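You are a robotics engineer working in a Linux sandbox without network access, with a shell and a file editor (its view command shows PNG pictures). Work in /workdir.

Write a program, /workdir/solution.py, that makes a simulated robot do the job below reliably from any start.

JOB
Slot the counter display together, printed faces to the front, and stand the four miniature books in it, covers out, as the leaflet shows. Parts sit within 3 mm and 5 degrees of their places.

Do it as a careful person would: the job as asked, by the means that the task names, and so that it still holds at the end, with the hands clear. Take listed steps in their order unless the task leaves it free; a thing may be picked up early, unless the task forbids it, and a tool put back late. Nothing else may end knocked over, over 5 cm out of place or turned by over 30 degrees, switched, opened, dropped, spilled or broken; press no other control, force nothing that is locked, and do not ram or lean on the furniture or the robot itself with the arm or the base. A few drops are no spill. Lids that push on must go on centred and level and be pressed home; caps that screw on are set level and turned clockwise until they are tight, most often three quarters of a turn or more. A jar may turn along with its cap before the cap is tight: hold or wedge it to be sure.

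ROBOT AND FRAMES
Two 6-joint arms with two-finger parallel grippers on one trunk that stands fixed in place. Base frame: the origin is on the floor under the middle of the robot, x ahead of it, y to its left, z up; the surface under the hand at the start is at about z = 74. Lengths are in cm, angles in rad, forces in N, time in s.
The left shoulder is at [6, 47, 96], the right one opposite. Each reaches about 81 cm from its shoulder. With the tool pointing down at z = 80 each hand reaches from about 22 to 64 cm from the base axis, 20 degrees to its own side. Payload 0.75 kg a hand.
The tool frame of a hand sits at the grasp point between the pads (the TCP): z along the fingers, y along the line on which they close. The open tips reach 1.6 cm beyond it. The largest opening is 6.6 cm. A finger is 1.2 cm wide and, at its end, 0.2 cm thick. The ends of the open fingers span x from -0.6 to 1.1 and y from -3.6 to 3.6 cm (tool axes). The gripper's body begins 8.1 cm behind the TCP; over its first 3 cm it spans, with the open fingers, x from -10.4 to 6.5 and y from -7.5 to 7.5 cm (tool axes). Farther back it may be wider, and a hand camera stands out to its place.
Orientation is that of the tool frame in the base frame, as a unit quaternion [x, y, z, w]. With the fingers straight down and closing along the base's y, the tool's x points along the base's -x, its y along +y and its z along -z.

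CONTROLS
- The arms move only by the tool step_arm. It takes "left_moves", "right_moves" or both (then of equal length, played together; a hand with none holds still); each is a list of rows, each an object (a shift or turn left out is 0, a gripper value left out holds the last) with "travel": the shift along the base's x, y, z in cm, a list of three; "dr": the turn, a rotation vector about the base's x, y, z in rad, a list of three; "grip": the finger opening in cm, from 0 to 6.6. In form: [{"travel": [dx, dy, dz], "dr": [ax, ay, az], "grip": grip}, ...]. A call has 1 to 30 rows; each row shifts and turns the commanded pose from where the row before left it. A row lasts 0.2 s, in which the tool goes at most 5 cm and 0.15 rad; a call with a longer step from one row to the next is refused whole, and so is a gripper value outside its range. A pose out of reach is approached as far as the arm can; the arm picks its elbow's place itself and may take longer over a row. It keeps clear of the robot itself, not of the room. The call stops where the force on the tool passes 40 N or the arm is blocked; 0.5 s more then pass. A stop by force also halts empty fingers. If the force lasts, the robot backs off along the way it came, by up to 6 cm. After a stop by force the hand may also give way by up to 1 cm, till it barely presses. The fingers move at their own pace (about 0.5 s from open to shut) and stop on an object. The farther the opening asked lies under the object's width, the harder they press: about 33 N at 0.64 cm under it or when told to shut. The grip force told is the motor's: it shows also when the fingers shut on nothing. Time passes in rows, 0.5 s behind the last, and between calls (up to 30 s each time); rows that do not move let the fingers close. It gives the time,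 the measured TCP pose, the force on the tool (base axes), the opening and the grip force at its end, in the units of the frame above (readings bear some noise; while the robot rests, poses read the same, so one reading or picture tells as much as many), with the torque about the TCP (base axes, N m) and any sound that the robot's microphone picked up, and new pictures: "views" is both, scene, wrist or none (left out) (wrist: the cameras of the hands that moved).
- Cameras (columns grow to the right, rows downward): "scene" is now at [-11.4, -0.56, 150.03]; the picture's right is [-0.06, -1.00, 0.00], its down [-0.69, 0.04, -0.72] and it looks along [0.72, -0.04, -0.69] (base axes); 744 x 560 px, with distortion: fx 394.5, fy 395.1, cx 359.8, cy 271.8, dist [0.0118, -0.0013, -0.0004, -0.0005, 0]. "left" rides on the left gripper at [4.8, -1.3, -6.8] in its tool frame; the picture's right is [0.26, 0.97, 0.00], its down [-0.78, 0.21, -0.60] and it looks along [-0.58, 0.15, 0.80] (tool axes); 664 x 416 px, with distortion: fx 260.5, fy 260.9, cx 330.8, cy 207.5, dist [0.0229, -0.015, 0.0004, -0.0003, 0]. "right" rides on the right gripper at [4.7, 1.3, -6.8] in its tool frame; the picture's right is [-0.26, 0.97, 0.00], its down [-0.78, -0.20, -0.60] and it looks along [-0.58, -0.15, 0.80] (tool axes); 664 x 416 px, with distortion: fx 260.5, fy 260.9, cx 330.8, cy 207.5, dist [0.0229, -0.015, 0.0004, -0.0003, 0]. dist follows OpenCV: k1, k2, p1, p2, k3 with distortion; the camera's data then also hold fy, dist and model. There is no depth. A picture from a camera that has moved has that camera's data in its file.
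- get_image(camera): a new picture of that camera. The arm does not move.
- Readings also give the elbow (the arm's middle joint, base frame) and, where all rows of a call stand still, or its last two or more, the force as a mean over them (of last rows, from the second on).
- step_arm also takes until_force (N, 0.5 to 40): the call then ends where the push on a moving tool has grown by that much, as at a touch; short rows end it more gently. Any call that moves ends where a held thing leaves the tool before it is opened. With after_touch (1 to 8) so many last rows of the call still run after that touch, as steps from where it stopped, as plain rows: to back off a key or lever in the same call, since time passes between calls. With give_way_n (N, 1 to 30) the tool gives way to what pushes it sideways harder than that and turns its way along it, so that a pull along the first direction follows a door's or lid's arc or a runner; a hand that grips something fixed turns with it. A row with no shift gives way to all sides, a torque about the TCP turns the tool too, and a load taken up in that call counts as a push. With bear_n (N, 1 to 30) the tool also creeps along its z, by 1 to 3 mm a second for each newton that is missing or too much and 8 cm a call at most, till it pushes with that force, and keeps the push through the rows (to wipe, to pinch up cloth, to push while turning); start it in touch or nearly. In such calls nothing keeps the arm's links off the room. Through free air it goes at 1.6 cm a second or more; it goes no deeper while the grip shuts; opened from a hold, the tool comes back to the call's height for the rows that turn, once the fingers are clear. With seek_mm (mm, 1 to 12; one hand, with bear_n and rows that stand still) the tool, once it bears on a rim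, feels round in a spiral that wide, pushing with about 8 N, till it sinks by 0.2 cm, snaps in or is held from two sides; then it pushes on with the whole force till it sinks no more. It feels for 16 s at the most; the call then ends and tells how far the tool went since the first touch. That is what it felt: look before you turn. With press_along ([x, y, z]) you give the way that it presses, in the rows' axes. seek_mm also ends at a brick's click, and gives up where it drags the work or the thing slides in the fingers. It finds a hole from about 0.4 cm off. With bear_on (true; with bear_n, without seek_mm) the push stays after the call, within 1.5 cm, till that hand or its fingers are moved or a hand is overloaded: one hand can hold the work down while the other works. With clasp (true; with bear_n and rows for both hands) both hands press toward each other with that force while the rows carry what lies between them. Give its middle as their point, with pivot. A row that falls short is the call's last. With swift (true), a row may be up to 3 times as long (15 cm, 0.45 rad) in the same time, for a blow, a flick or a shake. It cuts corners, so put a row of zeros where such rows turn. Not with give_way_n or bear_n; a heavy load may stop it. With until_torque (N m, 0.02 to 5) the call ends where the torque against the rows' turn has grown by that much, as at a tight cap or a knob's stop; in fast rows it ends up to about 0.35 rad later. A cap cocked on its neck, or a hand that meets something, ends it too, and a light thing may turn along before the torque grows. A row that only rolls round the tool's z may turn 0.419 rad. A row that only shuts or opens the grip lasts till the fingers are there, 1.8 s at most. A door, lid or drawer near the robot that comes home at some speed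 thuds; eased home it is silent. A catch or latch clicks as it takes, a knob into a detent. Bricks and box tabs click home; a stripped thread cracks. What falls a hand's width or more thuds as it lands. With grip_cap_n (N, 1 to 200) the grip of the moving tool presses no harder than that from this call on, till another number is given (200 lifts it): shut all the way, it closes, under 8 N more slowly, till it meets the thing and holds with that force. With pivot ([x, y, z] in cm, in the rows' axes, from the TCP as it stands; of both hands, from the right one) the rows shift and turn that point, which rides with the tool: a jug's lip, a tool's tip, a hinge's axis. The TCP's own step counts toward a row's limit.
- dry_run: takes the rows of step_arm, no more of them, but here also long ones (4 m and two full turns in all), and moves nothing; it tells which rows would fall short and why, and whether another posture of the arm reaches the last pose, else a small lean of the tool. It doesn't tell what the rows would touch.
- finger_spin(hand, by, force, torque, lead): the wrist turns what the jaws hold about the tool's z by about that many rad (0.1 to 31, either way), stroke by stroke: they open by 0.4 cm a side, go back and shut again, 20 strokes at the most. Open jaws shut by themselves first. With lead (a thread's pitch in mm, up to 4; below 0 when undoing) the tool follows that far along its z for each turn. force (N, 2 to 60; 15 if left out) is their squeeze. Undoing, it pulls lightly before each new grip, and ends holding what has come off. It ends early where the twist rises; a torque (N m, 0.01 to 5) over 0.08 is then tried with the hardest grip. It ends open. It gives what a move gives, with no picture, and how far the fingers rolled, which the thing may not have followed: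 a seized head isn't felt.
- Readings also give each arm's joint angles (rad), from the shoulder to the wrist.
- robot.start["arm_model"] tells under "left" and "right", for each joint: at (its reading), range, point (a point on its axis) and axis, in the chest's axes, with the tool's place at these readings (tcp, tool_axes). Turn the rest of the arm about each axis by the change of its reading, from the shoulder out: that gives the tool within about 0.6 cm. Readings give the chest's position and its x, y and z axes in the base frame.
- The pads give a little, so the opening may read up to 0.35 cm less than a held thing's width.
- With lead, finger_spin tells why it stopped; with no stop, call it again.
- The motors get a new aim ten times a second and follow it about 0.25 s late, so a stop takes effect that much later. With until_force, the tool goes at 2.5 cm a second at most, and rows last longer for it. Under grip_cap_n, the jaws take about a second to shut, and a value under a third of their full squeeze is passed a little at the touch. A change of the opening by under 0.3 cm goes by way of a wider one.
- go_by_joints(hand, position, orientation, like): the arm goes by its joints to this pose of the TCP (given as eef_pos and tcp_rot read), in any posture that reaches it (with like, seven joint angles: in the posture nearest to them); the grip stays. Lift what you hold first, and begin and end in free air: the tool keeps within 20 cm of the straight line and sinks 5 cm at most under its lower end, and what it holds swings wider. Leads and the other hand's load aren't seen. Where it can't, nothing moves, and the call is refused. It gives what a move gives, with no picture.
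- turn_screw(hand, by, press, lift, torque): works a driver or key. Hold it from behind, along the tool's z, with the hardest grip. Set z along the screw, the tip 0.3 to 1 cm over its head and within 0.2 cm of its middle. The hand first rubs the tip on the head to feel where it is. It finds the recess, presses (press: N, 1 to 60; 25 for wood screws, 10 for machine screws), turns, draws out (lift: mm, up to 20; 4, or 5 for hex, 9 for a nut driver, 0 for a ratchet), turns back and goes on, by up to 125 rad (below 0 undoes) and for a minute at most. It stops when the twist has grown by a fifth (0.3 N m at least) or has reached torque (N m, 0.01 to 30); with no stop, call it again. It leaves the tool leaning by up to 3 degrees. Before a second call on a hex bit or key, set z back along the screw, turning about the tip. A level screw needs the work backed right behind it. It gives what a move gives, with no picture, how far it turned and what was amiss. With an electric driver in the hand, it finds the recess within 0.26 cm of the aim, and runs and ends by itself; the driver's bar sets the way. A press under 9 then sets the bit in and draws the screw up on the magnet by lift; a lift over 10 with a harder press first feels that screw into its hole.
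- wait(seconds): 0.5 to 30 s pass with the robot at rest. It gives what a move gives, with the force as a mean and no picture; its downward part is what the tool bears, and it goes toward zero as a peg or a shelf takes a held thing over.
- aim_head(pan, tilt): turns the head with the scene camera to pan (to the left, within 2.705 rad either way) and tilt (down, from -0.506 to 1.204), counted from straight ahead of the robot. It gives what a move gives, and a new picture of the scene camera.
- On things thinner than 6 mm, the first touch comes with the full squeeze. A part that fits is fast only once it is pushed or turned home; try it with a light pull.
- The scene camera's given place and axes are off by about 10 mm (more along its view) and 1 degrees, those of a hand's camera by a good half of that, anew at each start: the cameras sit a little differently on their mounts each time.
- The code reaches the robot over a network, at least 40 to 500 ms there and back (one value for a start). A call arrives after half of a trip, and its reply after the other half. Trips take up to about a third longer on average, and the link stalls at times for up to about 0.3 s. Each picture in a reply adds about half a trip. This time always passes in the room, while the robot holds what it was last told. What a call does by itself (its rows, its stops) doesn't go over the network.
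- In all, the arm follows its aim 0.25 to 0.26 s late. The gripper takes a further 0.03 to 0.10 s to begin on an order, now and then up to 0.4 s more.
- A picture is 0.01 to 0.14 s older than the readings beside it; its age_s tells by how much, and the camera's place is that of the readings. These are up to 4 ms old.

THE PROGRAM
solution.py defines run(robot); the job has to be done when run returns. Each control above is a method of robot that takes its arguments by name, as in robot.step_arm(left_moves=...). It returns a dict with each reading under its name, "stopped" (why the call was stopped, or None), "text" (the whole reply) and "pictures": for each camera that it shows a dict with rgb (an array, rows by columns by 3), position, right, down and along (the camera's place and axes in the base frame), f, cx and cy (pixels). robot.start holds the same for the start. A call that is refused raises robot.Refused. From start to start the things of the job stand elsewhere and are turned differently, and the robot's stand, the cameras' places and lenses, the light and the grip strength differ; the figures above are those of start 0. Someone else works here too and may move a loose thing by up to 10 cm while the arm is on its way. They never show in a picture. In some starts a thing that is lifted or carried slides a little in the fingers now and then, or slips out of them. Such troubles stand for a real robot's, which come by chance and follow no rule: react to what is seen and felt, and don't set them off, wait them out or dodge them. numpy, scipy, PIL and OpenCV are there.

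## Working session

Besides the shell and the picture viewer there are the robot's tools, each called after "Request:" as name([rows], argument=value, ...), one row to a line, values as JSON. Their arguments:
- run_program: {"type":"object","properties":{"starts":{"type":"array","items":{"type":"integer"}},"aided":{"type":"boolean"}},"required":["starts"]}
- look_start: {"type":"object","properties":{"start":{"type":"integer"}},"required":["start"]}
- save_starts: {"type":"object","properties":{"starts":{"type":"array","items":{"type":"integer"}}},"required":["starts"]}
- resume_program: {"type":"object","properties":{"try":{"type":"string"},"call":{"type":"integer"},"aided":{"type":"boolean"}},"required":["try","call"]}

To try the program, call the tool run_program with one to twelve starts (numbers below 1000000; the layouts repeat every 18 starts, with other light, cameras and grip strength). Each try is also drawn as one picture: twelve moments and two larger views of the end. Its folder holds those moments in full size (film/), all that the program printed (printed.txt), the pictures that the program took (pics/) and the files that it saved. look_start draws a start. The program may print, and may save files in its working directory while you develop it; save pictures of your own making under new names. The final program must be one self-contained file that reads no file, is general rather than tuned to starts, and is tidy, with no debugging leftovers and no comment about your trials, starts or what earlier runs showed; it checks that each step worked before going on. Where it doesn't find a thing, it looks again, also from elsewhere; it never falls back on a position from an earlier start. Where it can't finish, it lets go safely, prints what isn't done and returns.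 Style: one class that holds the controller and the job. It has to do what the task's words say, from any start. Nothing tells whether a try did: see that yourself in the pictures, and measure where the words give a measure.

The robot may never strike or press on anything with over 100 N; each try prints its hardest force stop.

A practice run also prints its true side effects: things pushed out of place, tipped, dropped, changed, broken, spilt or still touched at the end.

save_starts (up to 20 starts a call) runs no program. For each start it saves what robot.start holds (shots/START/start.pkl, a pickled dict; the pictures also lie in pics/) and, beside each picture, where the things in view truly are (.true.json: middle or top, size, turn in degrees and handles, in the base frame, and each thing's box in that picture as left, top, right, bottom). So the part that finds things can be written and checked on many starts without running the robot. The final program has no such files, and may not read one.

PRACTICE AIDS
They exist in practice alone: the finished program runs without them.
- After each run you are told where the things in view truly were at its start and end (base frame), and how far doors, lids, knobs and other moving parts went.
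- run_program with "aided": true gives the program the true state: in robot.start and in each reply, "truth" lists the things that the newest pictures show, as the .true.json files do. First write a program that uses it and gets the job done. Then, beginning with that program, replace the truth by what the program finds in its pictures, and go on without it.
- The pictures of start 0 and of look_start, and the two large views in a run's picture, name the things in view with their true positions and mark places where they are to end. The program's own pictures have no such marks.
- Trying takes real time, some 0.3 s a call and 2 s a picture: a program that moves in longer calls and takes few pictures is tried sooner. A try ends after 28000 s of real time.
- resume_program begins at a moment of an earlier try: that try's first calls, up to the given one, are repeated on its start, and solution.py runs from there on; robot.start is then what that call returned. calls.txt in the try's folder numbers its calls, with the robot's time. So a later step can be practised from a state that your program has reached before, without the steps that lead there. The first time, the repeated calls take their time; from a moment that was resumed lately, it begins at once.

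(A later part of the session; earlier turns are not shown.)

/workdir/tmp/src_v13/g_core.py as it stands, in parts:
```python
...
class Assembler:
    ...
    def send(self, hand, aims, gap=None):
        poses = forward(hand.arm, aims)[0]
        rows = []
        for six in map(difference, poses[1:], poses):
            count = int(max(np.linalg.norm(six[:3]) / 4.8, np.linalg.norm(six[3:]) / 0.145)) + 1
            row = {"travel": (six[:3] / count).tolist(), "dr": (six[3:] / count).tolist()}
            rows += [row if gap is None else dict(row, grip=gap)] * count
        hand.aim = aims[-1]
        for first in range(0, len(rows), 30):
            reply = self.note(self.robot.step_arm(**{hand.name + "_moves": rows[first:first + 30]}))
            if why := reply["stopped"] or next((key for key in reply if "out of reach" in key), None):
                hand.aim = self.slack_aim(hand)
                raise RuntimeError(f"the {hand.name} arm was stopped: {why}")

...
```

```bash
cd /workdir && cat src/i_take.py; cat src/e_search.py
```

```text
    # ------------------------------------------------------------ taking and letting go

    def hand_room(self, hand, poses, gap, boxes):
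        """How far the arm is from its limits, and the hand from the boxes, at poses of the tool."""
        (angles, room), boxes = self.angles_for(hand, poses), boxes + BODY
        return room, np.minimum.reduce([clearance(poses, HAND_SKIN, boxes) - 0.3,
                                        clearance(poses, finger_skin(gap), boxes),
                                        forearm_room(hand.arm, angles, boxes) - 0.5])

    def strain(self, hand, places, grip, gap, boxes, entries=()):
        """For places of a part, what it costs to come to this grip on it and to lift it.  Over 100 rules it out.

        entries are poses that the part passes, in its place's axes."""
        poses = np.vstack([places @ grip, places @ grip @ shift(z=-APPROACH), LIFT @ places @ grip,
                           *(places @ entry @ grip for entry in entries)])
        room, clear = (values.reshape(-1, len(places)).min(0) for values in self.hand_room(hand, poses, gap, boxes))
        lacks = np.maximum([3 - room, 1.5 - room, 0.8 - clear], 0)
        return np.dot([1, 3, 4], lacks) + 100 * ((room < 0.3) | (clear < 0.1))

    def staleness(self, name, grip):
        """After a trouble, grasps that are not yet tried come first."""
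        return 1.5 * self.grasps_used[name, grip.tobytes()] * bool(self.setbacks)

    def choose(self, hand, name, goal, entries=()):
        """The best grasp for taking a part and setting it down at the goal.

        The step's ends are alike, so its own axes may be turned round."""
        boxes = self.boxes(self.things(name))
        best, halves = Record(cost=np.inf), (0, 180) if name == "step" and self.frames[name].parent is None else (0,)
        for (cost, *grips), half in product(grasps(name, self.shapes[name]), halves):
            cost += self.staleness(name, grips[0])
            places = self.pose(name) @ turn(z=half), goal
            for place, passes, grip, gap in zip(places, ((), entries), grips, OPENINGS[name]):
                if cost < best.cost:
                    cost += self.strain(hand, place[None], grip, gap, boxes, passes)[0]
            if cost < best.cost:
                best = Record(cost=cost, taking=grips[0], carrying=grips[1], half=half)
        self.frames[name].pose = self.frames[name].pose @ turn(z=best.half)
        return best

    def expect(self, name, *cameras):
        before = self.pose(name)
        if not self.inspect(name, *cameras) or abs(difference(self.pose(name), before)[5]) > 25 * DEG:
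            raise RuntimeError(f"the {name} is not where it was")
        if self.gone:
            raise RuntimeError(f"the {min(self.gone)} is no longer in its place")

    def reach(self, hand, name, grasp, gap, depth, slack):
        """Brings the open fingers to a grasp on a thing, looking on the way.

        depth is how far before the grasp the fingertips pass the thing's outside."""
        def tool(back):
            return self.pose(name) @ grasp @ shift(z=-back)

        self.travel(hand, tool(APPROACH), gap)
        self.expect(name, hand.name, "scene")
        near = min(depth + 0.6, APPROACH - RUN_UP)
        self.stroke(hand, tool(near + RUN_UP), tool(near))
        self.expect(name, hand.name, "scene")
        if np.any(self.miss(hand, tool(near), [(0, 0, TIP)], tool(0)) > slack):
            self.settle(hand, tool(near + RUN_UP), tool(near), slack)
        self.stroke(hand, tool(near + RUN_UP), tool(0), free=False)

    def span(self, name, grip):
        """How wide a part is between the fingers, and how far they open for it."""
        width = 0.3 if name in CARDS else np.abs(grip[:3, 1]) @ (self.shapes[name].high - self.shapes[name].low)
        return width, min(OPENINGS[name][0], width + 2.2)

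    def holding(self, hand):
        """Whether the shut fingers stand as far apart as they do on the part that they took."""
        return max(0.4 * hand.width, hand.width - 0.5) < hand.gap < hand.width + 0.3

    def take(self, hand, name, grasp):
        """Grasps a part and lifts it out of its place."""
        if grasp.cost > 100:
            raise RuntimeError(f"there is no way to grasp the {name}")
        self.grasps_used[name, grasp.taking.tobytes()] += 1
        hand.width, gap = self.span(name, grasp.taking)
        tool, top = self.pose(name) @ grasp.taking, carry(self.pose(name), self.shapes[name].rim)[:, 2].max()
        depth = min((top - carry(tool, [0, 0, TIP])[2]) / -tool[2, 2], 3.3)
        self.reach(hand, name, grasp.taking, gap, depth, (0.25, 0.15, 0.3))
        self.set_gap(hand, 0.0)
        if not self.holding(hand):
            self.let_go(hand, gap)
            raise RuntimeError(f"the fingers missed the {name}")
        rise = shift(*self.pose(name)[:3, 2] * 2.5) if name in CARDS else shift(z=2.5)
        hand.held = name
        self.frames[hand.hold].pose = shift(z=TIP - 0.3)
        self.frames[name].parent = hand.hold
        self.frames[name].pose = inverse(grasp.carrying @ self.frames[hand.hold].pose)
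        self.slide(hand, rise @ self.pose(hand.name), 0.6, free=False)

    def tool_for(self, hand, pose):
        """The pose of the tool that puts the held part at this pose."""
        return pose @ inverse(self.pose(hand.held)) @ self.pose(hand.name)

    def let_go(self, hand, gap, parent=None):
        """Opens the fingers and draws them back."""
        self.send(hand, [hand.aim, self.slack_aim(hand)])
        if hand.held:
            attach(self.frames, hand.held, parent)
        hand.held = hand.errand = None
        self.set_gap(hand, gap)
        self.slide(hand, self.pose(hand.name) @ shift(z=-APPROACH), 1.0, free=False)

    def put(self, hand, goal):
        """Sets the held part down at a free place."""
        name, hand.errand = hand.held, goal
        self.travel(hand, self.tool_for(hand, shift(z=3) @ goal))
        if not self.inspect(name, hand.name, "scene") and not self.holding(hand):
            raise RuntimeError(f"the {name} has slipped out of the fingers")
        for height in (1, -0.15):
            start, end = (self.tool_for(hand, shift(z=rise) @ goal) for rise in (2.5, height))
            self.stroke(hand, start, end, free=height > 0)
        self.let_go(hand, min(OPEN, hand.width + 2.2))
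        self.come_to_rest(name, goal)

    def come_to_rest(self, name, place):
        """Notes that a part rests as it would at this place, but for a level shift and turn."""
        middle = shift(z=self.shapes[name].high[2] / 2)
        six = difference(self.frames[name].pose @ middle, place @ middle) * [1, 1, 0, 0, 0, 1]
        self.frames[name].pose = displaced(place @ middle, six) @ inverse(middle)

    def free_places(self, name, ways):
        """Places on level ground where a part could rest in these ways, the nearest first."""
        shape, here = self.shapes[name], self.pose(name)[:3, 3]
        spots = here + corners(np.arange(-20, 21, 2), np.arange(-20, 21, 2), [0])
        spots[:, 2] = self.ground(spots)
        nearest = max(30, self.front + shape.high[0] + 1.5)
        spots = spots[(spots[:, 0] > nearest) & (spots[:, 0] < 56) & (spots[:, 2] < TABLE_Z + 1)]
        poses = np.vstack([shift(*spot) @ ways for spot in spots[np.argsort(np.hypot(*(spots - here)[:, :2].T))]])
        base = (poses[:, :3, :3] @ corners(*zip(shape.low, shape.high)).T + poses[:, :3, 3:]).transpose(0, 2, 1)
        poses = poses[np.ptp(self.ground(base.reshape(-1, 3)).reshape(-1, 8), axis=1) == 0]
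        return poses[clearance(shift(z=1.3) @ poses, shape.rim, self.boxes(self.things(name)), 0) > 1.2]

    def set_aside(self, hand):
        """Stands the held part at the nearest free place where the hand has room."""
        yaws = yaw_of(self.pose(hand.held)) + np.array([0, -30, 30, -60, 60])
        for goal in self.free_places(hand.held, stances(self.shapes[hand.held], yaws)):
            poses = self.tool_for(hand, np.array([goal, shift(z=3) @ goal]))
            poses = np.vstack([poses, poses @ shift(z=-APPROACH)])
            if np.min(self.hand_room(hand, poses, OPEN, self.boxes(self.things()))) > 1.5:
                return self.put(hand, goal)
        raise RuntimeError(f"there is no free place for the {hand.held}")

    # ------------------------------------------------------------ the plinth

    def plinth_room(self, poses, *but):
        boxes = self.boxes(self.things(*self.group("plinth"), *but))
        return clearance(poses, self.shapes["plinth"].rim, boxes, 0)

    def work_place(self):
        """Where the plinth is best worked on.

        That is well on the table and in reach, between the holders, and facing the left arm."""
        between = np.mean([self.pose(name)[1, 3] for name in HOLDERS])
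        spots = corners(max(36, self.front + SUPPORT) + np.arange(3), between + np.arange(-8, 8.1, 0.5), [TABLE_Z])
        poses = np.array([shift(*spot) @ turn(z=WORK_YAW) for spot in spots])
        reach = np.linalg.norm((spots - self.hands["right"].arm.points[1])[:, :2], axis=1)
        merit = (4 * np.minimum(self.plinth_room(poses, "step"), 2.2) - 0.7 * np.maximum(reach - 57, 0)
                 - np.abs(spots[:, :2] - [max(36, self.front + SUPPORT + 2), -6]) @ [0.4, 0.3])
        return poses[np.argmax(merit)]

    def footing(self, poses):
        """For poses of the plinth, how far the second nearest of its corners lies inside the table's edge."""
        ahead = poses[:, 0, :3] @ corners([-8.5, 8.5], [-5.8, 5.8], [0]).T
        return np.sort(ahead, axis=1)[:, 1] + poses[:, 0, 3] - self.front

    def plinth_path(self, goal):
        """The roomiest of a few ways to push the plinth over the table to the goal."""
        start = self.pose("plinth")
        x, yaw = start[0, 3], yaw_of(start)
        ways = [[(goal[0, 3] + short, goal[1, 3], yaw)] for short in (0, 1.5, 3)]
        ways += [[(x, goal[1, 3], yaw), *way] for way in ways] + [[], [(x, goal[1, 3], yaw_of(goal))]]
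        paths = []
        for stops in ways:
            poses = [start] + [shift(a, b, TABLE_Z) @ turn(z=angle) for a, b, angle in stops] + [goal]
            path = np.vstack([line(a, b, 1.0) for a, b in zip(poses, poses[1:])])
            lack = np.maximum([2 - self.plinth_room(path, "step"), 1.5 - self.footing(path)], 0)
            paths.append(((lack ** 2).sum() + 0.02 * len(path), path))
        return min(paths, key=lambda entry: entry[0])[1]

    def shelve_step(self):
        """Takes the step out of the plinth's way, to a free place on the cross panels' holder."""
        hand = self.hands["right"]
        self.take(hand, "step", self.choose(hand, "step", self.pose("cross holder") @ SHELF))
        self.put(hand, self.pose("cross holder") @ SHELF)

    def drag(self, path):
        """Pinches an end of the plinth, one fingertip in its slot, and takes it along the path as far as the arm can.

        An end that hangs over the table's edge is raised, lest it catch there."""
        start, boxes, gap = self.pose("plinth"), self.boxes(self.things("plinth")), 2.9
        best = (0, None)
        ways = product(self.hands.values(), (1, -1), (0, -4, 4), (0, -20, 20), (90, -90))
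        for hand, end, along, tilt, across in ways:
            grasp = pinch((end * (7.6 + gap / 2), along, 1.5), tilt, 0, across=across)
            poses = np.array([start, *path]) @ grasp
            angles, room = self.angles_for(hand, poses)
            able = ((np.minimum(room, self.angles_for(hand, poses @ shift(z=-APPROACH))[1]) > 1.5)
                    & (np.abs(np.diff(angles, axis=0, prepend=angles[:1])).max(1) < 1))
            key = hand.name, end, along
            cost = abs(along) / 2 + abs(tilt) / 4 + 1.2 * self.grasps_used[key]
            if np.append(able, False).argmin() - cost + 10 > best[0]:
                for back in (0, APPROACH):
                    able &= self.hand_room(hand, poses @ shift(z=-back), gap, boxes)[1] > 0.8
                count = np.append(able, False).argmin() - 1
                merit = count - cost + 10 * (count == len(path))
                if count > 0 and merit > best[0]:
                    best = merit, (hand, grasp, count, key)
        if best[1] is None:
            raise RuntimeError("the plinth cannot be reached")
        hand, grasp, count, key = best[1]
        self.grasps_used[key] += 1
        self.reach(hand, "plinth", grasp, gap, 0.5, (0.4, 0.09, 0.25))
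        for radius in (0.2, 0.35):
            if self.miss(hand, self.pose("plinth") @ grasp, [(0, 0, TIP)], start)[2] > 0.3:
                self.wiggle(hand, (0, 0, TIP), radius, 0.1)
        self.set_gap(hand, 0.0)
        if 1.9 < hand.gap < 2.6 and np.abs(difference(self.pose("plinth"), start)[:3]).max() < 1.5:
            poses = np.array([self.pose("plinth"), *path[:count]]) @ inverse(self.pose("plinth")) @ self.pose(hand.name)
            poses[:, 2, 3] += 0.1 + 0.3 * (self.footing(start[None])[0] < 1 and poses[0, 0, 3] < start[0, 3])
            self.play(hand, self.path_for(hand, poses), free=False)
            self.frames["plinth"].pose = path[count - 1]
        self.let_go(hand, 2.7)
        self.expect("plinth", hand.name, "scene")

    def set_plinth(self):
        """Brings the plinth to where both hands reach all of it."""
        goal = self.work_place()
        for attempt in range(7):
            off, leave = difference(goal, self.pose("plinth")), attempt + 4 * self.setbacks
            if np.hypot(*off[:2]) < 1.3 + 0.1 * leave and abs(off[5]) < (5.5 + 0.5 * leave) * DEG:
                return
            path = self.plinth_path(goal)
            shelved = np.linalg.norm(difference(self.pose("cross holder") @ SHELF, self.pose("step"))[:3]) < 1.5
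            if not shelved and clearance(path, self.shapes["plinth"].rim, self.boxes(["step"]), 0).min() < 2.5:
                self.shelve_step()
            else:
                self.drag(path)
        raise RuntimeError("the plinth does not come to its place")


# ---------------------------------------------------------------- searching

def likeness(colours, want):
    """From 0 to 1, how well colours go with an expected one."""
    slack = 0.035 + 0.22 * np.hypot(want[1], want[2])
    return np.exp(-0.5 * (((colours - want) / [0.5, slack, slack]) ** 2).sum(-1))


def paint_map(view, paint, up):
    """For each pixel, what speaks for or against a face with this paint.

    A book's glossy cover is paler where it faces up."""
    if (paint, up) not in view.maps:
        sheen = 0.2 * up * any(paint == PAINTS[book] for book in BOOKS)
        alike = likeness(view.colours, np.array(paint) * (1 - sheen) - [SHADE * (1 - up), 0, 0])
        bare = np.exp(-0.5 * (view.colours[..., 1:] ** 2).sum(2) / 0.035 ** 2)
        worth = 0.35 if paint == PAINTS["pages"] else 1.0
        score = worth * np.minimum(1.5 * alike, 1) - (1 - alike) * (0.2 + 0.8 * bare)
        view.maps[paint, up] = np.pad(np.where(view.hidden, 0, score), 1).astype(np.float32)
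    return view.maps[paint, up]


def skin(pieces, count):
    """Points spread over shapes at their poses, with their normals and paints."""
    quads = np.vstack([carry(pose, shape.quads) for shape, pose in pieces])
    normals = np.vstack([shape.normals @ pose[:3, :3].T for shape, pose in pieces])
    paints = np.vstack([shape.paints for shape, _ in pieces])
    areas = np.concatenate([shape.areas for shape, _ in pieces])
    face = np.searchsorted(np.cumsum(areas), (np.arange(count) + 0.5) / count * areas.sum())
    u, v = (np.outer([0.7549, 0.5698], np.arange(count)) % 1)[..., None]
    a, b, c, d = quads[face].transpose(1, 0, 2)
    return (a + u * (b - a)) * (1 - v) + (d + u * (c - d)) * v, normals[face], paints[face]


def colour_match(view, camera, surface, stance, spots, least):
    """How well a picture shows a surface's colours, in this stance, at each of the spots.

    No pixel counts under least."""
    points, normals, paints = surface
    normals, back = normals @ stance[:3, :3].T, inverse(camera)
    kinds, kind = np.unique(np.c_[paints, normals[:, 2] > 0.6], axis=0, return_inverse=True)
    total = np.zeros(len(spots))
    for number, (*paint, up) in enumerate(kinds):
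        chosen = (kind.ravel() == number) & (normals[:, 2] > -0.6)
        seen = (carry(back, spots)[:, None] + carry(stance, points[chosen]) @ camera[:3, :3]).astype(np.float32)
        weight = -np.einsum("spi,pi->sp", seen, normals[chosen] @ camera[:3, :3]) / np.linalg.norm(seen, axis=2)
        pixels = seen[..., :2] / np.maximum(seen[..., 2:], 0.1) * view.focal + view.centre + 1.5
        column, row = np.clip(pixels, 0, view.size + 1).astype(int).transpose(2, 0, 1)
        total += (np.maximum(paint_map(view, tuple(paint), up)[row, column], least) * np.maximum(weight, 0)).sum(1)
    return 4 * total / len(points)


def search(frames, views, group, ways, xs, ys, height):
    """The best few places for a thing with all that stands in it, as matches and poses.

    Each of the ways to stand is tried all over the ranges of x and y, raised by
    what the function height gives for the ground there.  A picture in which
    other things hide a place has no say in it."""
    shape = frames[group[0]].shape
    pieces = [(frames[name].shape, inverse(placed(frames, group[0])) @ placed(frames, name)) for name in group]
    surface = skin(pieces, 240 * min(len(pieces), 2))
    pitch = min(1.2, np.sort(shape.high - shape.low)[1] / 8)

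    def matches(spots, ways, least=-1.0):
        spots[:, 2] = height(spots)
        total = np.zeros((len(ways), len(spots)))
        for view in views:
            camera = placed(frames, view.camera)
            points = carry(inverse(camera), np.vstack([spots + [0, 0, rise] for rise in (2, shape.high[2])]))
            rays = points / np.maximum(points[:, 2:], 0.1)
            depth = cast(bodies_before(frames, camera, group).values(), camera, rays)[0]
            clear = (depth > points[:, 2] - 5).reshape(2, -1).any(0)
            if clear.any():
                total[:, clear] += [colour_match(view, camera, surface, way, spots[clear], least) for way in ways]
        return total / len(views)

    spots = corners(np.arange(*xs, 3 * pitch), np.arange(*ys, 3 * pitch), [0])
    rough = matches(spots, ways[::max(1, len(ways) // 4)], -0.1 if group[0] in BOOKS else -1.0)
    spots = spots[np.argsort(-rough.max(0))[:16]]
    spots = (spots[:, None] + corners([-pitch, 0, pitch], [-pitch, 0, pitch], [0])).reshape(-1, 3)
    match = matches(spots, ways)
    best = []
    for stance, spot in zip(*np.unravel_index(np.argsort(-match, axis=None)[:400], match.shape)):
        pose = shift(*spots[spot]) @ ways[stance]
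        box = carry(pose, corners(*zip(shape.low, shape.high)))
        apart = (np.linalg.norm(box[:, None] - other, axis=2).min(1).max() > 2 * pitch for *_, other in best)
        if len(best) < 4 and all(apart):
            best.append((match[stance, spot], pose, box))
    return [entry[:2] for entry in best]


def stances(shape, yaws, tilts=((0, 0),)):
    """Poses of a shape that is tilted about x and y and then turned.

    Its middle is over the origin and its lowest corner on the ground."""
    poses = np.array([turn(z=yaw) @ turn(y=about_y) @ turn(x=about_x) for about_x, about_y in tilts for yaw in yaws])
    poses[:, :2, 3] = -poses[:, :2, 2] * shape.high[2] / 2
    poses[:, 2, 3] = -(poses[:, 2, :3] @ corners(*zip(shape.low, shape.high)).T).min(1)
    return poses


def level(pose):
    return abs(pose[2, 2]) > np.cos(2 * DEG)


def half_turns(shape):
    """What turns a shape back to front, and what turns it upside down, in its own place."""
    return turn(z=180), shift(z=shape.high[2]) @ turn(x=180)


def glimpse(frames, view, pose, spots, normal):
    """The colours at spots on a face at this pose, and how well each of them shows."""
    camera = placed(frames, view.camera)
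    pose = inverse(camera) @ pose
    points = carry(pose, spots)
    pixels = project(view, points)
    open_by = -(pose[:3, :3] @ normal) @ points.T / (points ** 2).sum(1) * view.focal[0]
    shown = (within(view, pixels, 3) & (points[:, 2] > 2) & (open_by > 1.2)
             & (lookup(view.hidden, pixels[:, None])[:, 0] == 0))
    if shown.any():
        points = points[shown]
        depth = cast(bodies_before(frames, camera).values(), camera, points / points[:, 2:])[0]
        shown[shown] = depth > points[:, 2] - 0.1
    return lookup(view.colours, pixels[:, None])[:, 0], shown * np.minimum(open_by / 3, 2)


def facing_vote(frames, view, name):
    """Above zero where a thing's marks show it as it is, below where it is back to front."""
    shape, pose = frames[name].shape, placed(frames, name)
    spots, normal, *paints = shape.marks
    leanings = []
    for way in (pose, pose @ half_turns(shape)[0]):
        colours, weights = glimpse(frames, view, way, spots, normal)
        first, second = (tone(paint, way[2, :3] @ normal) * [LIGHT, 1, 1] for paint in paints)
        share = (colours * [LIGHT, 1, 1] - second) @ (first - second) / np.sum((first - second) ** 2)
        leanings.append(np.mean(weights * np.clip(2.5 * (share - 0.3), -0.85, 0.85)))
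    return leanings[0] - leanings[1]


def title_vote(frames, view, name):
    """Above zero where a thing shows lettering in its title's place, below where it does so upside down."""
    shape, pose = frames[name].shape, placed(frames, name)
    if shape.title is None:
        return 0.0
    halves = [glimpse(frames, view, way, shape.title, shape.marks[1]) for way in (pose, pose @ half_turns(shape)[1])]
    weights = np.minimum(halves[0][1], halves[1][1])
    weights = np.minimum(weights[1:], weights[:-1]) * (np.diff(shape.title[:, 1]) == 0)
    upper, lower = (np.mean(weights * np.abs(np.diff(colours[:, 0]))) for colours, _ in halves)
    return weights.mean() * (upper - lower) / (upper + lower + 0.03)
```

```bash
cd /workdir && cat build.py dev.py d5.py; cat lg2 sm rp.py chk.py
```

```text
#!/usr/bin/env python3
"""build.py [dev script]: solution.py from src, with the dev harness if a script is named"""
import glob,sys
s=''.join(open(f).read() for f in sorted(glob.glob('/workdir/src/[a-y]_*.py')))
if len(sys.argv)>1: s+='\n\n'+open('/workdir/harness.py').read()+'\n\n'+open(sys.argv[1]).read()
else: s+=open('/workdir/src/z_run.py').read()
compile(s,'solution.py','exec')
open('/workdir/solution.py','w').write(s)
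import glob,pickle,json,time,sys
exec(''.join(open(f).read() for f in sorted(glob.glob('/workdir/src/[a-f]_*.py'))))
from sheet import sheet
np.set_printoptions(precision=2,suppress=True,linewidth=170)
SH=make_shapes()
NAMES={'display plinth':'plinth','front lip':'lip','middle panel':'middle','back panel':'back','card step':'step','header sign':'header','side panel holder':'side holder','cross panel holder':'cross holder'}
def truth_frames(things):
    fr={};sides=[]
    for t in things:
        n=t['name']
        if 'book' in n: k=n.split()[0]; yaw=t['yaw']+90
        elif n=='side panel': k='right side' if 'left side' in fr else 'left side'; yaw=t['yaw']+90
        elif n in NAMES: k=NAMES[n]; yaw=t['yaw']
        else: continue
        fr[k]=frame(shift(*t['centre'])@turn(z=yaw)@shift(z=-t['size'][2]/2),None,SH[k])
    return fr
def overlay(view,frames,res=None,zoom=2,box=None,wanted=None):
    im=np.clip(view.rgb[...,::-1]*1.3,0,255).astype('u1')
    im[view.hidden>0]=im[view.hidden>0]*0.7+np.array([50,0,0])
    s=measure(frames,view,wanted or [n for n in frames if frames[n].shape],{},np.zeros((0,0)),4)
    x0,y0,x1,y1=box or (0,0,*view.size)
    im=cv2.resize(im[y0:y1,x0:x1],None,fx=zoom,fy=zoom,interpolation=cv2.INTER_CUBIC)
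    if s:
        px=(project(view,s.edges.points)-[x0,y0]+.5)*zoom-.5
        f=(s.worth*(np.abs(s.places)<1.3)).max(1)
        for p,w in zip(px,f):
            cv2.circle(im,tuple(np.round(p*16).astype(int)),14,(0,255,0) if w>.3 else (0,255,255) if w>.1 else (0,0,255),-1,shift=4,lineType=cv2.LINE_AA)
    return im
def tool_pose(d,h):
    T=np.eye(4);T[:3,:3]=Rotation.from_quat(d[h+'_tcp_rot']).as_matrix();T[:3,3]=d[h+'_eef_pos'];return T
def hand_view(d,h,fr,mount=None):
    p=d['pictures'][h]
    v=develop(p);v.camera=h+' eye';v.aside=2.0;v.gap=d[h+'_finger_gap']
    T=tool_pose(d,h); M=inverse(T)@camera_pose(p) if mount is None else mount
    fr[h]=frame(T); fr[h+' eye']=frame(M,h)
    v.hidden=hull_mask(v,[carry(inverse(M),q) for s in(1,-1) for q in finger_points(v.gap,s)])
    return v
def calibrate(d,h):
    fr={};v=hand_view(d,h,fr)
    r=fit(fr,[v],[h],{h+' eye':spread(.5,.5,.5,.45,.45,.45)},rough=(1,.4,.15))
    return fr[h+' eye'].pose,r
def robot_hulls(d,arms,skip=None):
    H=[]
    for h in HANDS:
        q=np.array(d[h+'_joint angles'])[MOTORS]; T=tool_pose(d,h)
        H+=[carry(T,p) for s in(1,-1) for p in finger_points(d[h+'_finger_gap'],s)]
        if h!=skip:
            H+=[box_corners((T,*b)) for b in HAND_BOXES]+[box_corners(b) for b in limb_boxes(arms[h],q)]
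    return H
def scene_view(d,fr,arms):
    p=d['pictures']['scene'];v=develop(p);v.camera='scene';v.aside=1.5
    fr['scene']=frame(camera_pose(p))
    v.hidden=cv2.dilate(hull_mask(v,[carry(inverse(fr['scene'].pose),q) for q in robot_hulls(d,arms)]),np.ones((7,7)))
    return v
def get_arms(d): return {h:make_arm(d['arm_model'][h],d['chest position']) for h in HANDS}
def print(*a):
    log('!!',*a); _print(*a)
    if sys.exc_info()[0]: log('!! at',[f.name for f in traceback.extract_tb(sys.exc_info()[2]) if f.name!='g'][1:])
def run(robot):
    try: Dev(robot).work()
    except Exception as e: log(traceback.format_exc()); _print(repr(e))
#!/bin/bash
sed -n "/${2:-.}/,\$p" runs/$1*/log.txt | grep -vE '^  File|^    |^Traceback' | sed -e 's/  */ /g; s/\[ /[/g; s/ \]/]/g; s/\([ \[-]\)0\./\1./g; s/-\. /0 /g; s/ \. / 0 /g' | cut -c1-${W:-210}
#!/bin/bash
# sm RUN : summary of all starts of a run
for d in runs/$1_*; do echo "== $d"; ./lg2 $(basename $d) | grep -E "!! |FREE|END|Error|PUT" | sed -E 's/^\[([0-9]+) ([0-9]+)s\] FREE fault ([^ ]+) ([a-z ]+) ends.*/\4@\2(\3)/; s/^\[.*END ([a-z ]+) fault [^ ]+ true/\1/; s/ yaw -?0//; s/ tilt 0//; s/^\[[0-9]+ [0-9]+s\] PUT ([a-z]+).*/put-\1/' | tr -d "'" | tr '\n' ' ' | sed 's/!! /\n  /g' | cut -c1-700; echo; done
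"""offline tools: replay of recorded replies, and viewing of saved fits"""
import glob,os,sys,pickle,json,time
os.makedirs('/workdir/tmp/rp',exist_ok=True); sys.path.insert(0,'/workdir'); os.chdir('/workdir/tmp/rp')
exec(''.join(open(f).read() for f in sorted(glob.glob('/workdir/src/[a-y]_*.py')))+'\n'+open('/workdir/harness.py').read())
from sheet import sheet as _sheet
SH=make_shapes()
def sheet(ims,cols=2): _sheet(ims,cols,'/workdir/tmp/a.png')
def rundir(run): return glob.glob('/workdir/runs/%s'%(run if 'start' in run else run+'_*'))[0]
def records(run):
    f=open(rundir(run)+'/rec.pkl','rb');out=[]
    while True:
        try: k,kw,r=pickle.load(f)
        except EOFError: return out
        out.append((k,kw,r))
def unpack(r):
    return dict(r,pictures={c:dict(p,rgb=cv2.imdecode(p['rgb'],1)) for c,p in r['pictures'].items()})
class Replay:
    Refused=type('Refused',(Exception,),{})
    def __init__(s,run): s.rec=records(run); s.start=unpack(s.rec[0][2]); s.i=0
    def __getattr__(s,k):
        def g(**kw):
            s.i+=1
            if k=='get_image' and kw['camera']=='scene' and s.i<14 and s.rec[s.i+1][1]==kw: s.i+=1
            if s.i>=len(s.rec) or s.rec[s.i][0]!=k: raise EOFError('replay ends at %d %s'%(s.i,k))
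            return unpack(s.rec[s.i][2])
        return g
def full(fr): return {k:frame(p.pose.copy(),p.parent,SH[k] if p.shape else None) for k,p in fr.items()}
WH={}
def whites(run):
    if run not in WH:
        d=pickle.load(open(rundir(run)+'/fit_001.pkl','rb')); WH[run]={}
        for v in d['views']:
            c=placed(d['before'],v['camera'])
            WH[run][v['camera']]=table_white(dict(rgb=cv2.imdecode(v['png'],1),f=v['focal'][0],cx=v['centre'][0],cy=v['centre'][1],position=c[:3,3],right=c[:3,0],down=c[:3,1],along=c[:3,2]))
    return WH[run]
def load_fit(run,n):
    d=pickle.load(open((rundir(run) if run else '.')+'/fit_%03d.pkl'%n,'rb'));V=[]
    for v in d['views']:
        w=develop(dict(rgb=cv2.imdecode(v['png'],1),f=1,cx=0,cy=0),whites(run)[v['camera']]); w.__dict__.update(v); w.hidden=cv2.imdecode(v['hid'],0); w.front=v.get('front',25); V.append(w)
    return Record(views=V,before=full(d['before']),after=full(d['after']),names=d['names'],truth=d['truth'],args=d['args'])
def overlay(view,frames,zoom=1.5,box=None,wanted=None,dots=True):
    im=np.clip(view.rgb[...,::-1]*1.3,0,255).astype('u1')
    im[view.hidden>0]=im[view.hidden>0]*0.7+np.array([50,0,0])
    wanted=wanted or [n for n in frames if frames[n].shape]
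    s=measure(frames,view,wanted,{},np.zeros((0,0)),5)
    if s:
        cam=placed(frames,view.camera)
        s.edges=finger_edges(view,inverse(frames[view.camera].pose),wanted[0]) if wanted[0] in HANDS else visible_edges(view,cam,bodies_before(frames,cam),wanted,5)
    if box=='auto' and s:
        px=project(view,s.edges.points); box=(*np.maximum(px.min(0)-15,0).astype(int),*np.minimum(px.max(0)+15,view.size).astype(int))
    x0,y0,x1,y1=box if box not in(None,'auto') else (0,0,*view.size)
    if zoom>20: zoom=zoom/max(x1-x0,1.3*(y1-y0))
    im=cv2.resize(im[y0:y1,x0:x1],None,fx=zoom,fy=zoom,interpolation=cv2.INTER_CUBIC)
    if s and dots:
        px=(project(view,s.edges.points)-[x0,y0]+.5)*zoom-.5
        f=(s.worth*(np.abs(s.places)<1.3)).max(1)
        for p,w in zip(px,f):
            cv2.circle(im,tuple(np.round(p*16).astype(int)),14,(0,255,0) if w>.3 else (0,255,255) if w>.1 else (0,0,255),-1,shift=4,lineType=cv2.LINE_AA)
    return im
if __name__=='__main__':
    run=sys.argv[1]; ims=[]
    for a in sys.argv[2:]:
        f=load_fit(run,int(a.strip('bnz')))
        ims+=[overlay(v,f.before if 'b' in a else f.after,750,'auto',f.names[:1] if 'z' in a else None,'n' not in a) for v in f.views]
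    sheet(ims,min(2,len(ims)))
"""offsets from the seats, from end states pasted into a file: start; then x y z yaw for plinth side side lip middle back step header red green yellow blue"""
import sys,re
exec(open('/workdir/solution.py').read())
N=['plinth','right side','left side','lip','middle','back','step','header',*BOOKS]; SH=make_shapes()
for l in open(sys.argv[1]):
    v=list(map(float,re.findall(r'-?\d+\.?\d*',l)))
    if len(v)!=49: print('bad',l[:10],len(v)); continue
    r=np.array(v[1:]).reshape(12,4); P=shift(*r[0,:3])@turn(z=r[0,3])@shift(z=-1); w=[]
    for n,q in zip(N[1:],r[1:]):
        c=carry(inverse(P@SEATS[n]),q[:3])-[0,0,SH[n].high[2]/2]; a=wrap(q[3]+90*(n in SIDES+BOOKS)-yaw_of(P@SEATS[n]))
        w.append((np.linalg.norm(c),abs(wrap(2*a)/2 if n=='step' else a),n))
    print(int(v[0]),'worst %.2f cm (%s), %.0f deg'%(max(w)[0],max(w)[2],max(x[1] for x in w)))
```

```bash
cd /workdir && sed -n 140,243p runs/035_start173/calls.txt | tr '\n' ';' | sed 's/ s / /g; s/get_image/img/g; s/step_arm/arm/g'; echo; ls runs/035_start173/pics | grep png | tr '\n' ' '; cat sheet.py; cat runs/035_start173/pics/$(ls runs/035_start173/pics | grep json | sed -n 100p)
```

```text
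140 266.0 img;141 266.4 img;142 270.4 arm;143 270.8 img;144 271.4 img;145 275.4 arm;146 275.7 img;147 276.2 img;148 280.2 arm;149 280.6 img;150 281.1 img;151 282.5 arm;152 283.7 arm;153 285.9 arm;154 286.3 img;155 286.8 img;156 289.7 arm;157 296.6 arm;158 301.8 arm;159 302.1 img;160 302.6 img;161 305.5 arm;162 305.8 img;163 306.3 img;164 309.6 arm;165 315.1 arm;166 316.4 arm;167 318.4 arm;168 325.3 arm;169 332.2 arm;170 335.6 arm;171 337.5 arm;172 337.8 img;173 338.3 img;174 341.6 arm;175 344.2 arm;176 346.9 arm;177 347.3 img;178 347.8 img;179 352.4 arm;180 352.8 img;181 353.3 img;182 359.6 arm;183 363.1 arm;184 363.4 img;185 363.9 img;186 368.2 arm;187 368.6 img;188 369.1 img;189 375.2 arm;190 375.6 img;191 376.0 img;192 378.5 wait;193 384.1 arm;194 388.2 arm;195 388.5 img;196 389.1 img;197 389.6 img;198 391.6 arm;199 395.9 arm;200 396.2 img;201 396.7 img;202 399.8 arm;203 400.1 img;204 400.7 img;205 405.3 arm;206 405.6 img;207 406.1 img;208 412.7 arm;209 413.1 img;210 413.6 img;211 418.3 arm;212 418.6 img;213 419.1 img;214 424.8 arm;215 425.1 img;216 425.6 img;217 428.1 wait;218 433.9 arm;219 438.2 arm;220 438.5 img;221 439.1 img;222 439.6 img;223 441.6 arm;224 445.7 arm;225 446.1 img;226 446.6 img;227 449.8 arm;228 452.7 arm;229 455.3 arm;230 455.6 img;231 456.2 img;232 459.7 arm;233 462.4 arm;234 462.7 img;235 463.3 img;236 467.9 arm;237 468.3 img;238 468.9 img;239 475.2 arm;240 475.6 img;241 476.1 img;242 480.8 arm;243 481.2 img;
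000_left.png 000_right.png 000_scene.png 001_scene.png 007_left.png 008_right.png 009_scene.png 010_left.png 011_right.png 014_right.png 015_scene.png 017_right.png 018_scene.png 027_right.png 028_scene.png 032_left.png 033_scene.png 035_left.png 036_scene.png 044_left.png 045_right.png 050_left.png 051_right.png 055_left.png 056_right.png 059_left.png 060_right.png 065_left.png 066_right.png 069_left.png 070_right.png 074_left.png 075_right.png 077_left.png 078_right.png 081_left.png 082_right.png 084_left.png 085_right.png 090_left.png 091_right.png 095_left.png 096_scene.png 098_left.png 099_scene.png 108_left.png 109_right.png 114_left.png 115_right.png 118_left.png 119_right.png 122_left.png 123_right.png 127_left.png 128_right.png 132_right.png 133_scene.png 135_right.png 136_scene.png 144_left.png 145_right.png 149_left.png 150_right.png 152_left.png 153_right.png 156_left.png 157_right.png 160_left.png 161_right.png 165_left.png 166_right.png 169_left.png 170_right.png 172_left.png 173_right.png 175_left.png 176_right.png 181_left.png 182_right.png 187_right.png 188_scene.png 190_right.png 191_scene.png 201_left.png 202_right.png 207_left.png 208_right.png 210_left.png 211_right.png 215_left.png 216_right.png 218_left.png 219_right.png 221_left.png 222_right.png 227_scene.png 228_left.png 229_right.png 232_left.png 233_right.png 235_left.png 236_right.png 238_left.png 239_right.png 242_left.png 243_right.png 245_left.png 246_right.png 248_left.png 249_right.png 254_scene.png 255_left.png 256_right.png 259_left.png 260_right.png 264_left.png 265_right.png 269_left.png 270_right.png 272_left.png 273_right.png 275_left.png 276_right.png 278_left.png 279_right.png 284_scene.png 285_left.png 286_right.png 289_left.png 290_right.png 294_left.png 295_right.png 297_left.png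 298_right.png 301_left.png 302_right.png 304_left.png 305_right.png 309_scene.png 310_left.png 311_right.png 314_left.png 315_right.png 317_left.png 318_right.png 323_left.png 324_right.png 328_left.png 329_right.png 331_left.png 332_right.png 334_left.png 335_right.png 337_left.png 338_right.png 343_scene.png 344_left.png 345_right.png 348_left.png 349_right.png 353_left.png 354_right.png 357_left.png 358_right.png 363_left.png 364_right.png 366_left.png 367_right.png 369_left.png 370_right.png 374_scene.png 375_left.png 376_right.png 379_left.png 380_right.png 382_left.png 383_right.png 385_left.png 386_right.png 389_left.png 390_right.png 396_left.png 397_right.png 400_left.png 401_right.png 406_right.png 407_scene.png #!/usr/bin/env python3
import sys,cv2,numpy as np
def sheet(ims,cols=2,out='tmp/a.png'):
    h=max(i.shape[0] for i in ims);w=max(i.shape[1] for i in ims)
    ims=[cv2.copyMakeBorder(i,0,h-i.shape[0],0,w-i.shape[1],cv2.BORDER_CONSTANT) for i in ims]
    while len(ims)%cols: ims.append(ims[0]*0)
    cv2.imwrite(out,np.vstack([np.hstack(ims[i:i+cols]) for i in range(0,len(ims),cols)]))
if __name__=='__main__':
    import glob
    out,run=sys.argv[1:3]
    ims=[]
    for n in sys.argv[3:]:
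        f=glob.glob(f'runs/{run}*/pics/{n}*.png')[0]
        im=cv2.imread(f); im=np.clip(im*1.3,0,255).astype('u1'); cv2.putText(im,f.split('/')[-1],(5,15),0,.5,(0,255,255)); ims.append(im)
    sheet(ims,out=f'tmp/{out}.png')
{"position": [41.46, -11.33, 114.11], "right": [0.3727, -0.9091, -0.1861], "down": [-0.9191, -0.334, -0.2089], "along": [0.1277, 0.2489, -0.96], "f": 260.5, "cx": 330.8, "cy": 207.5, "fy": 260.9, "dist": [0.0229, -0.015, 0.0004, -0.0003, 0], "model": "radial", "age_s": 0.103}
```

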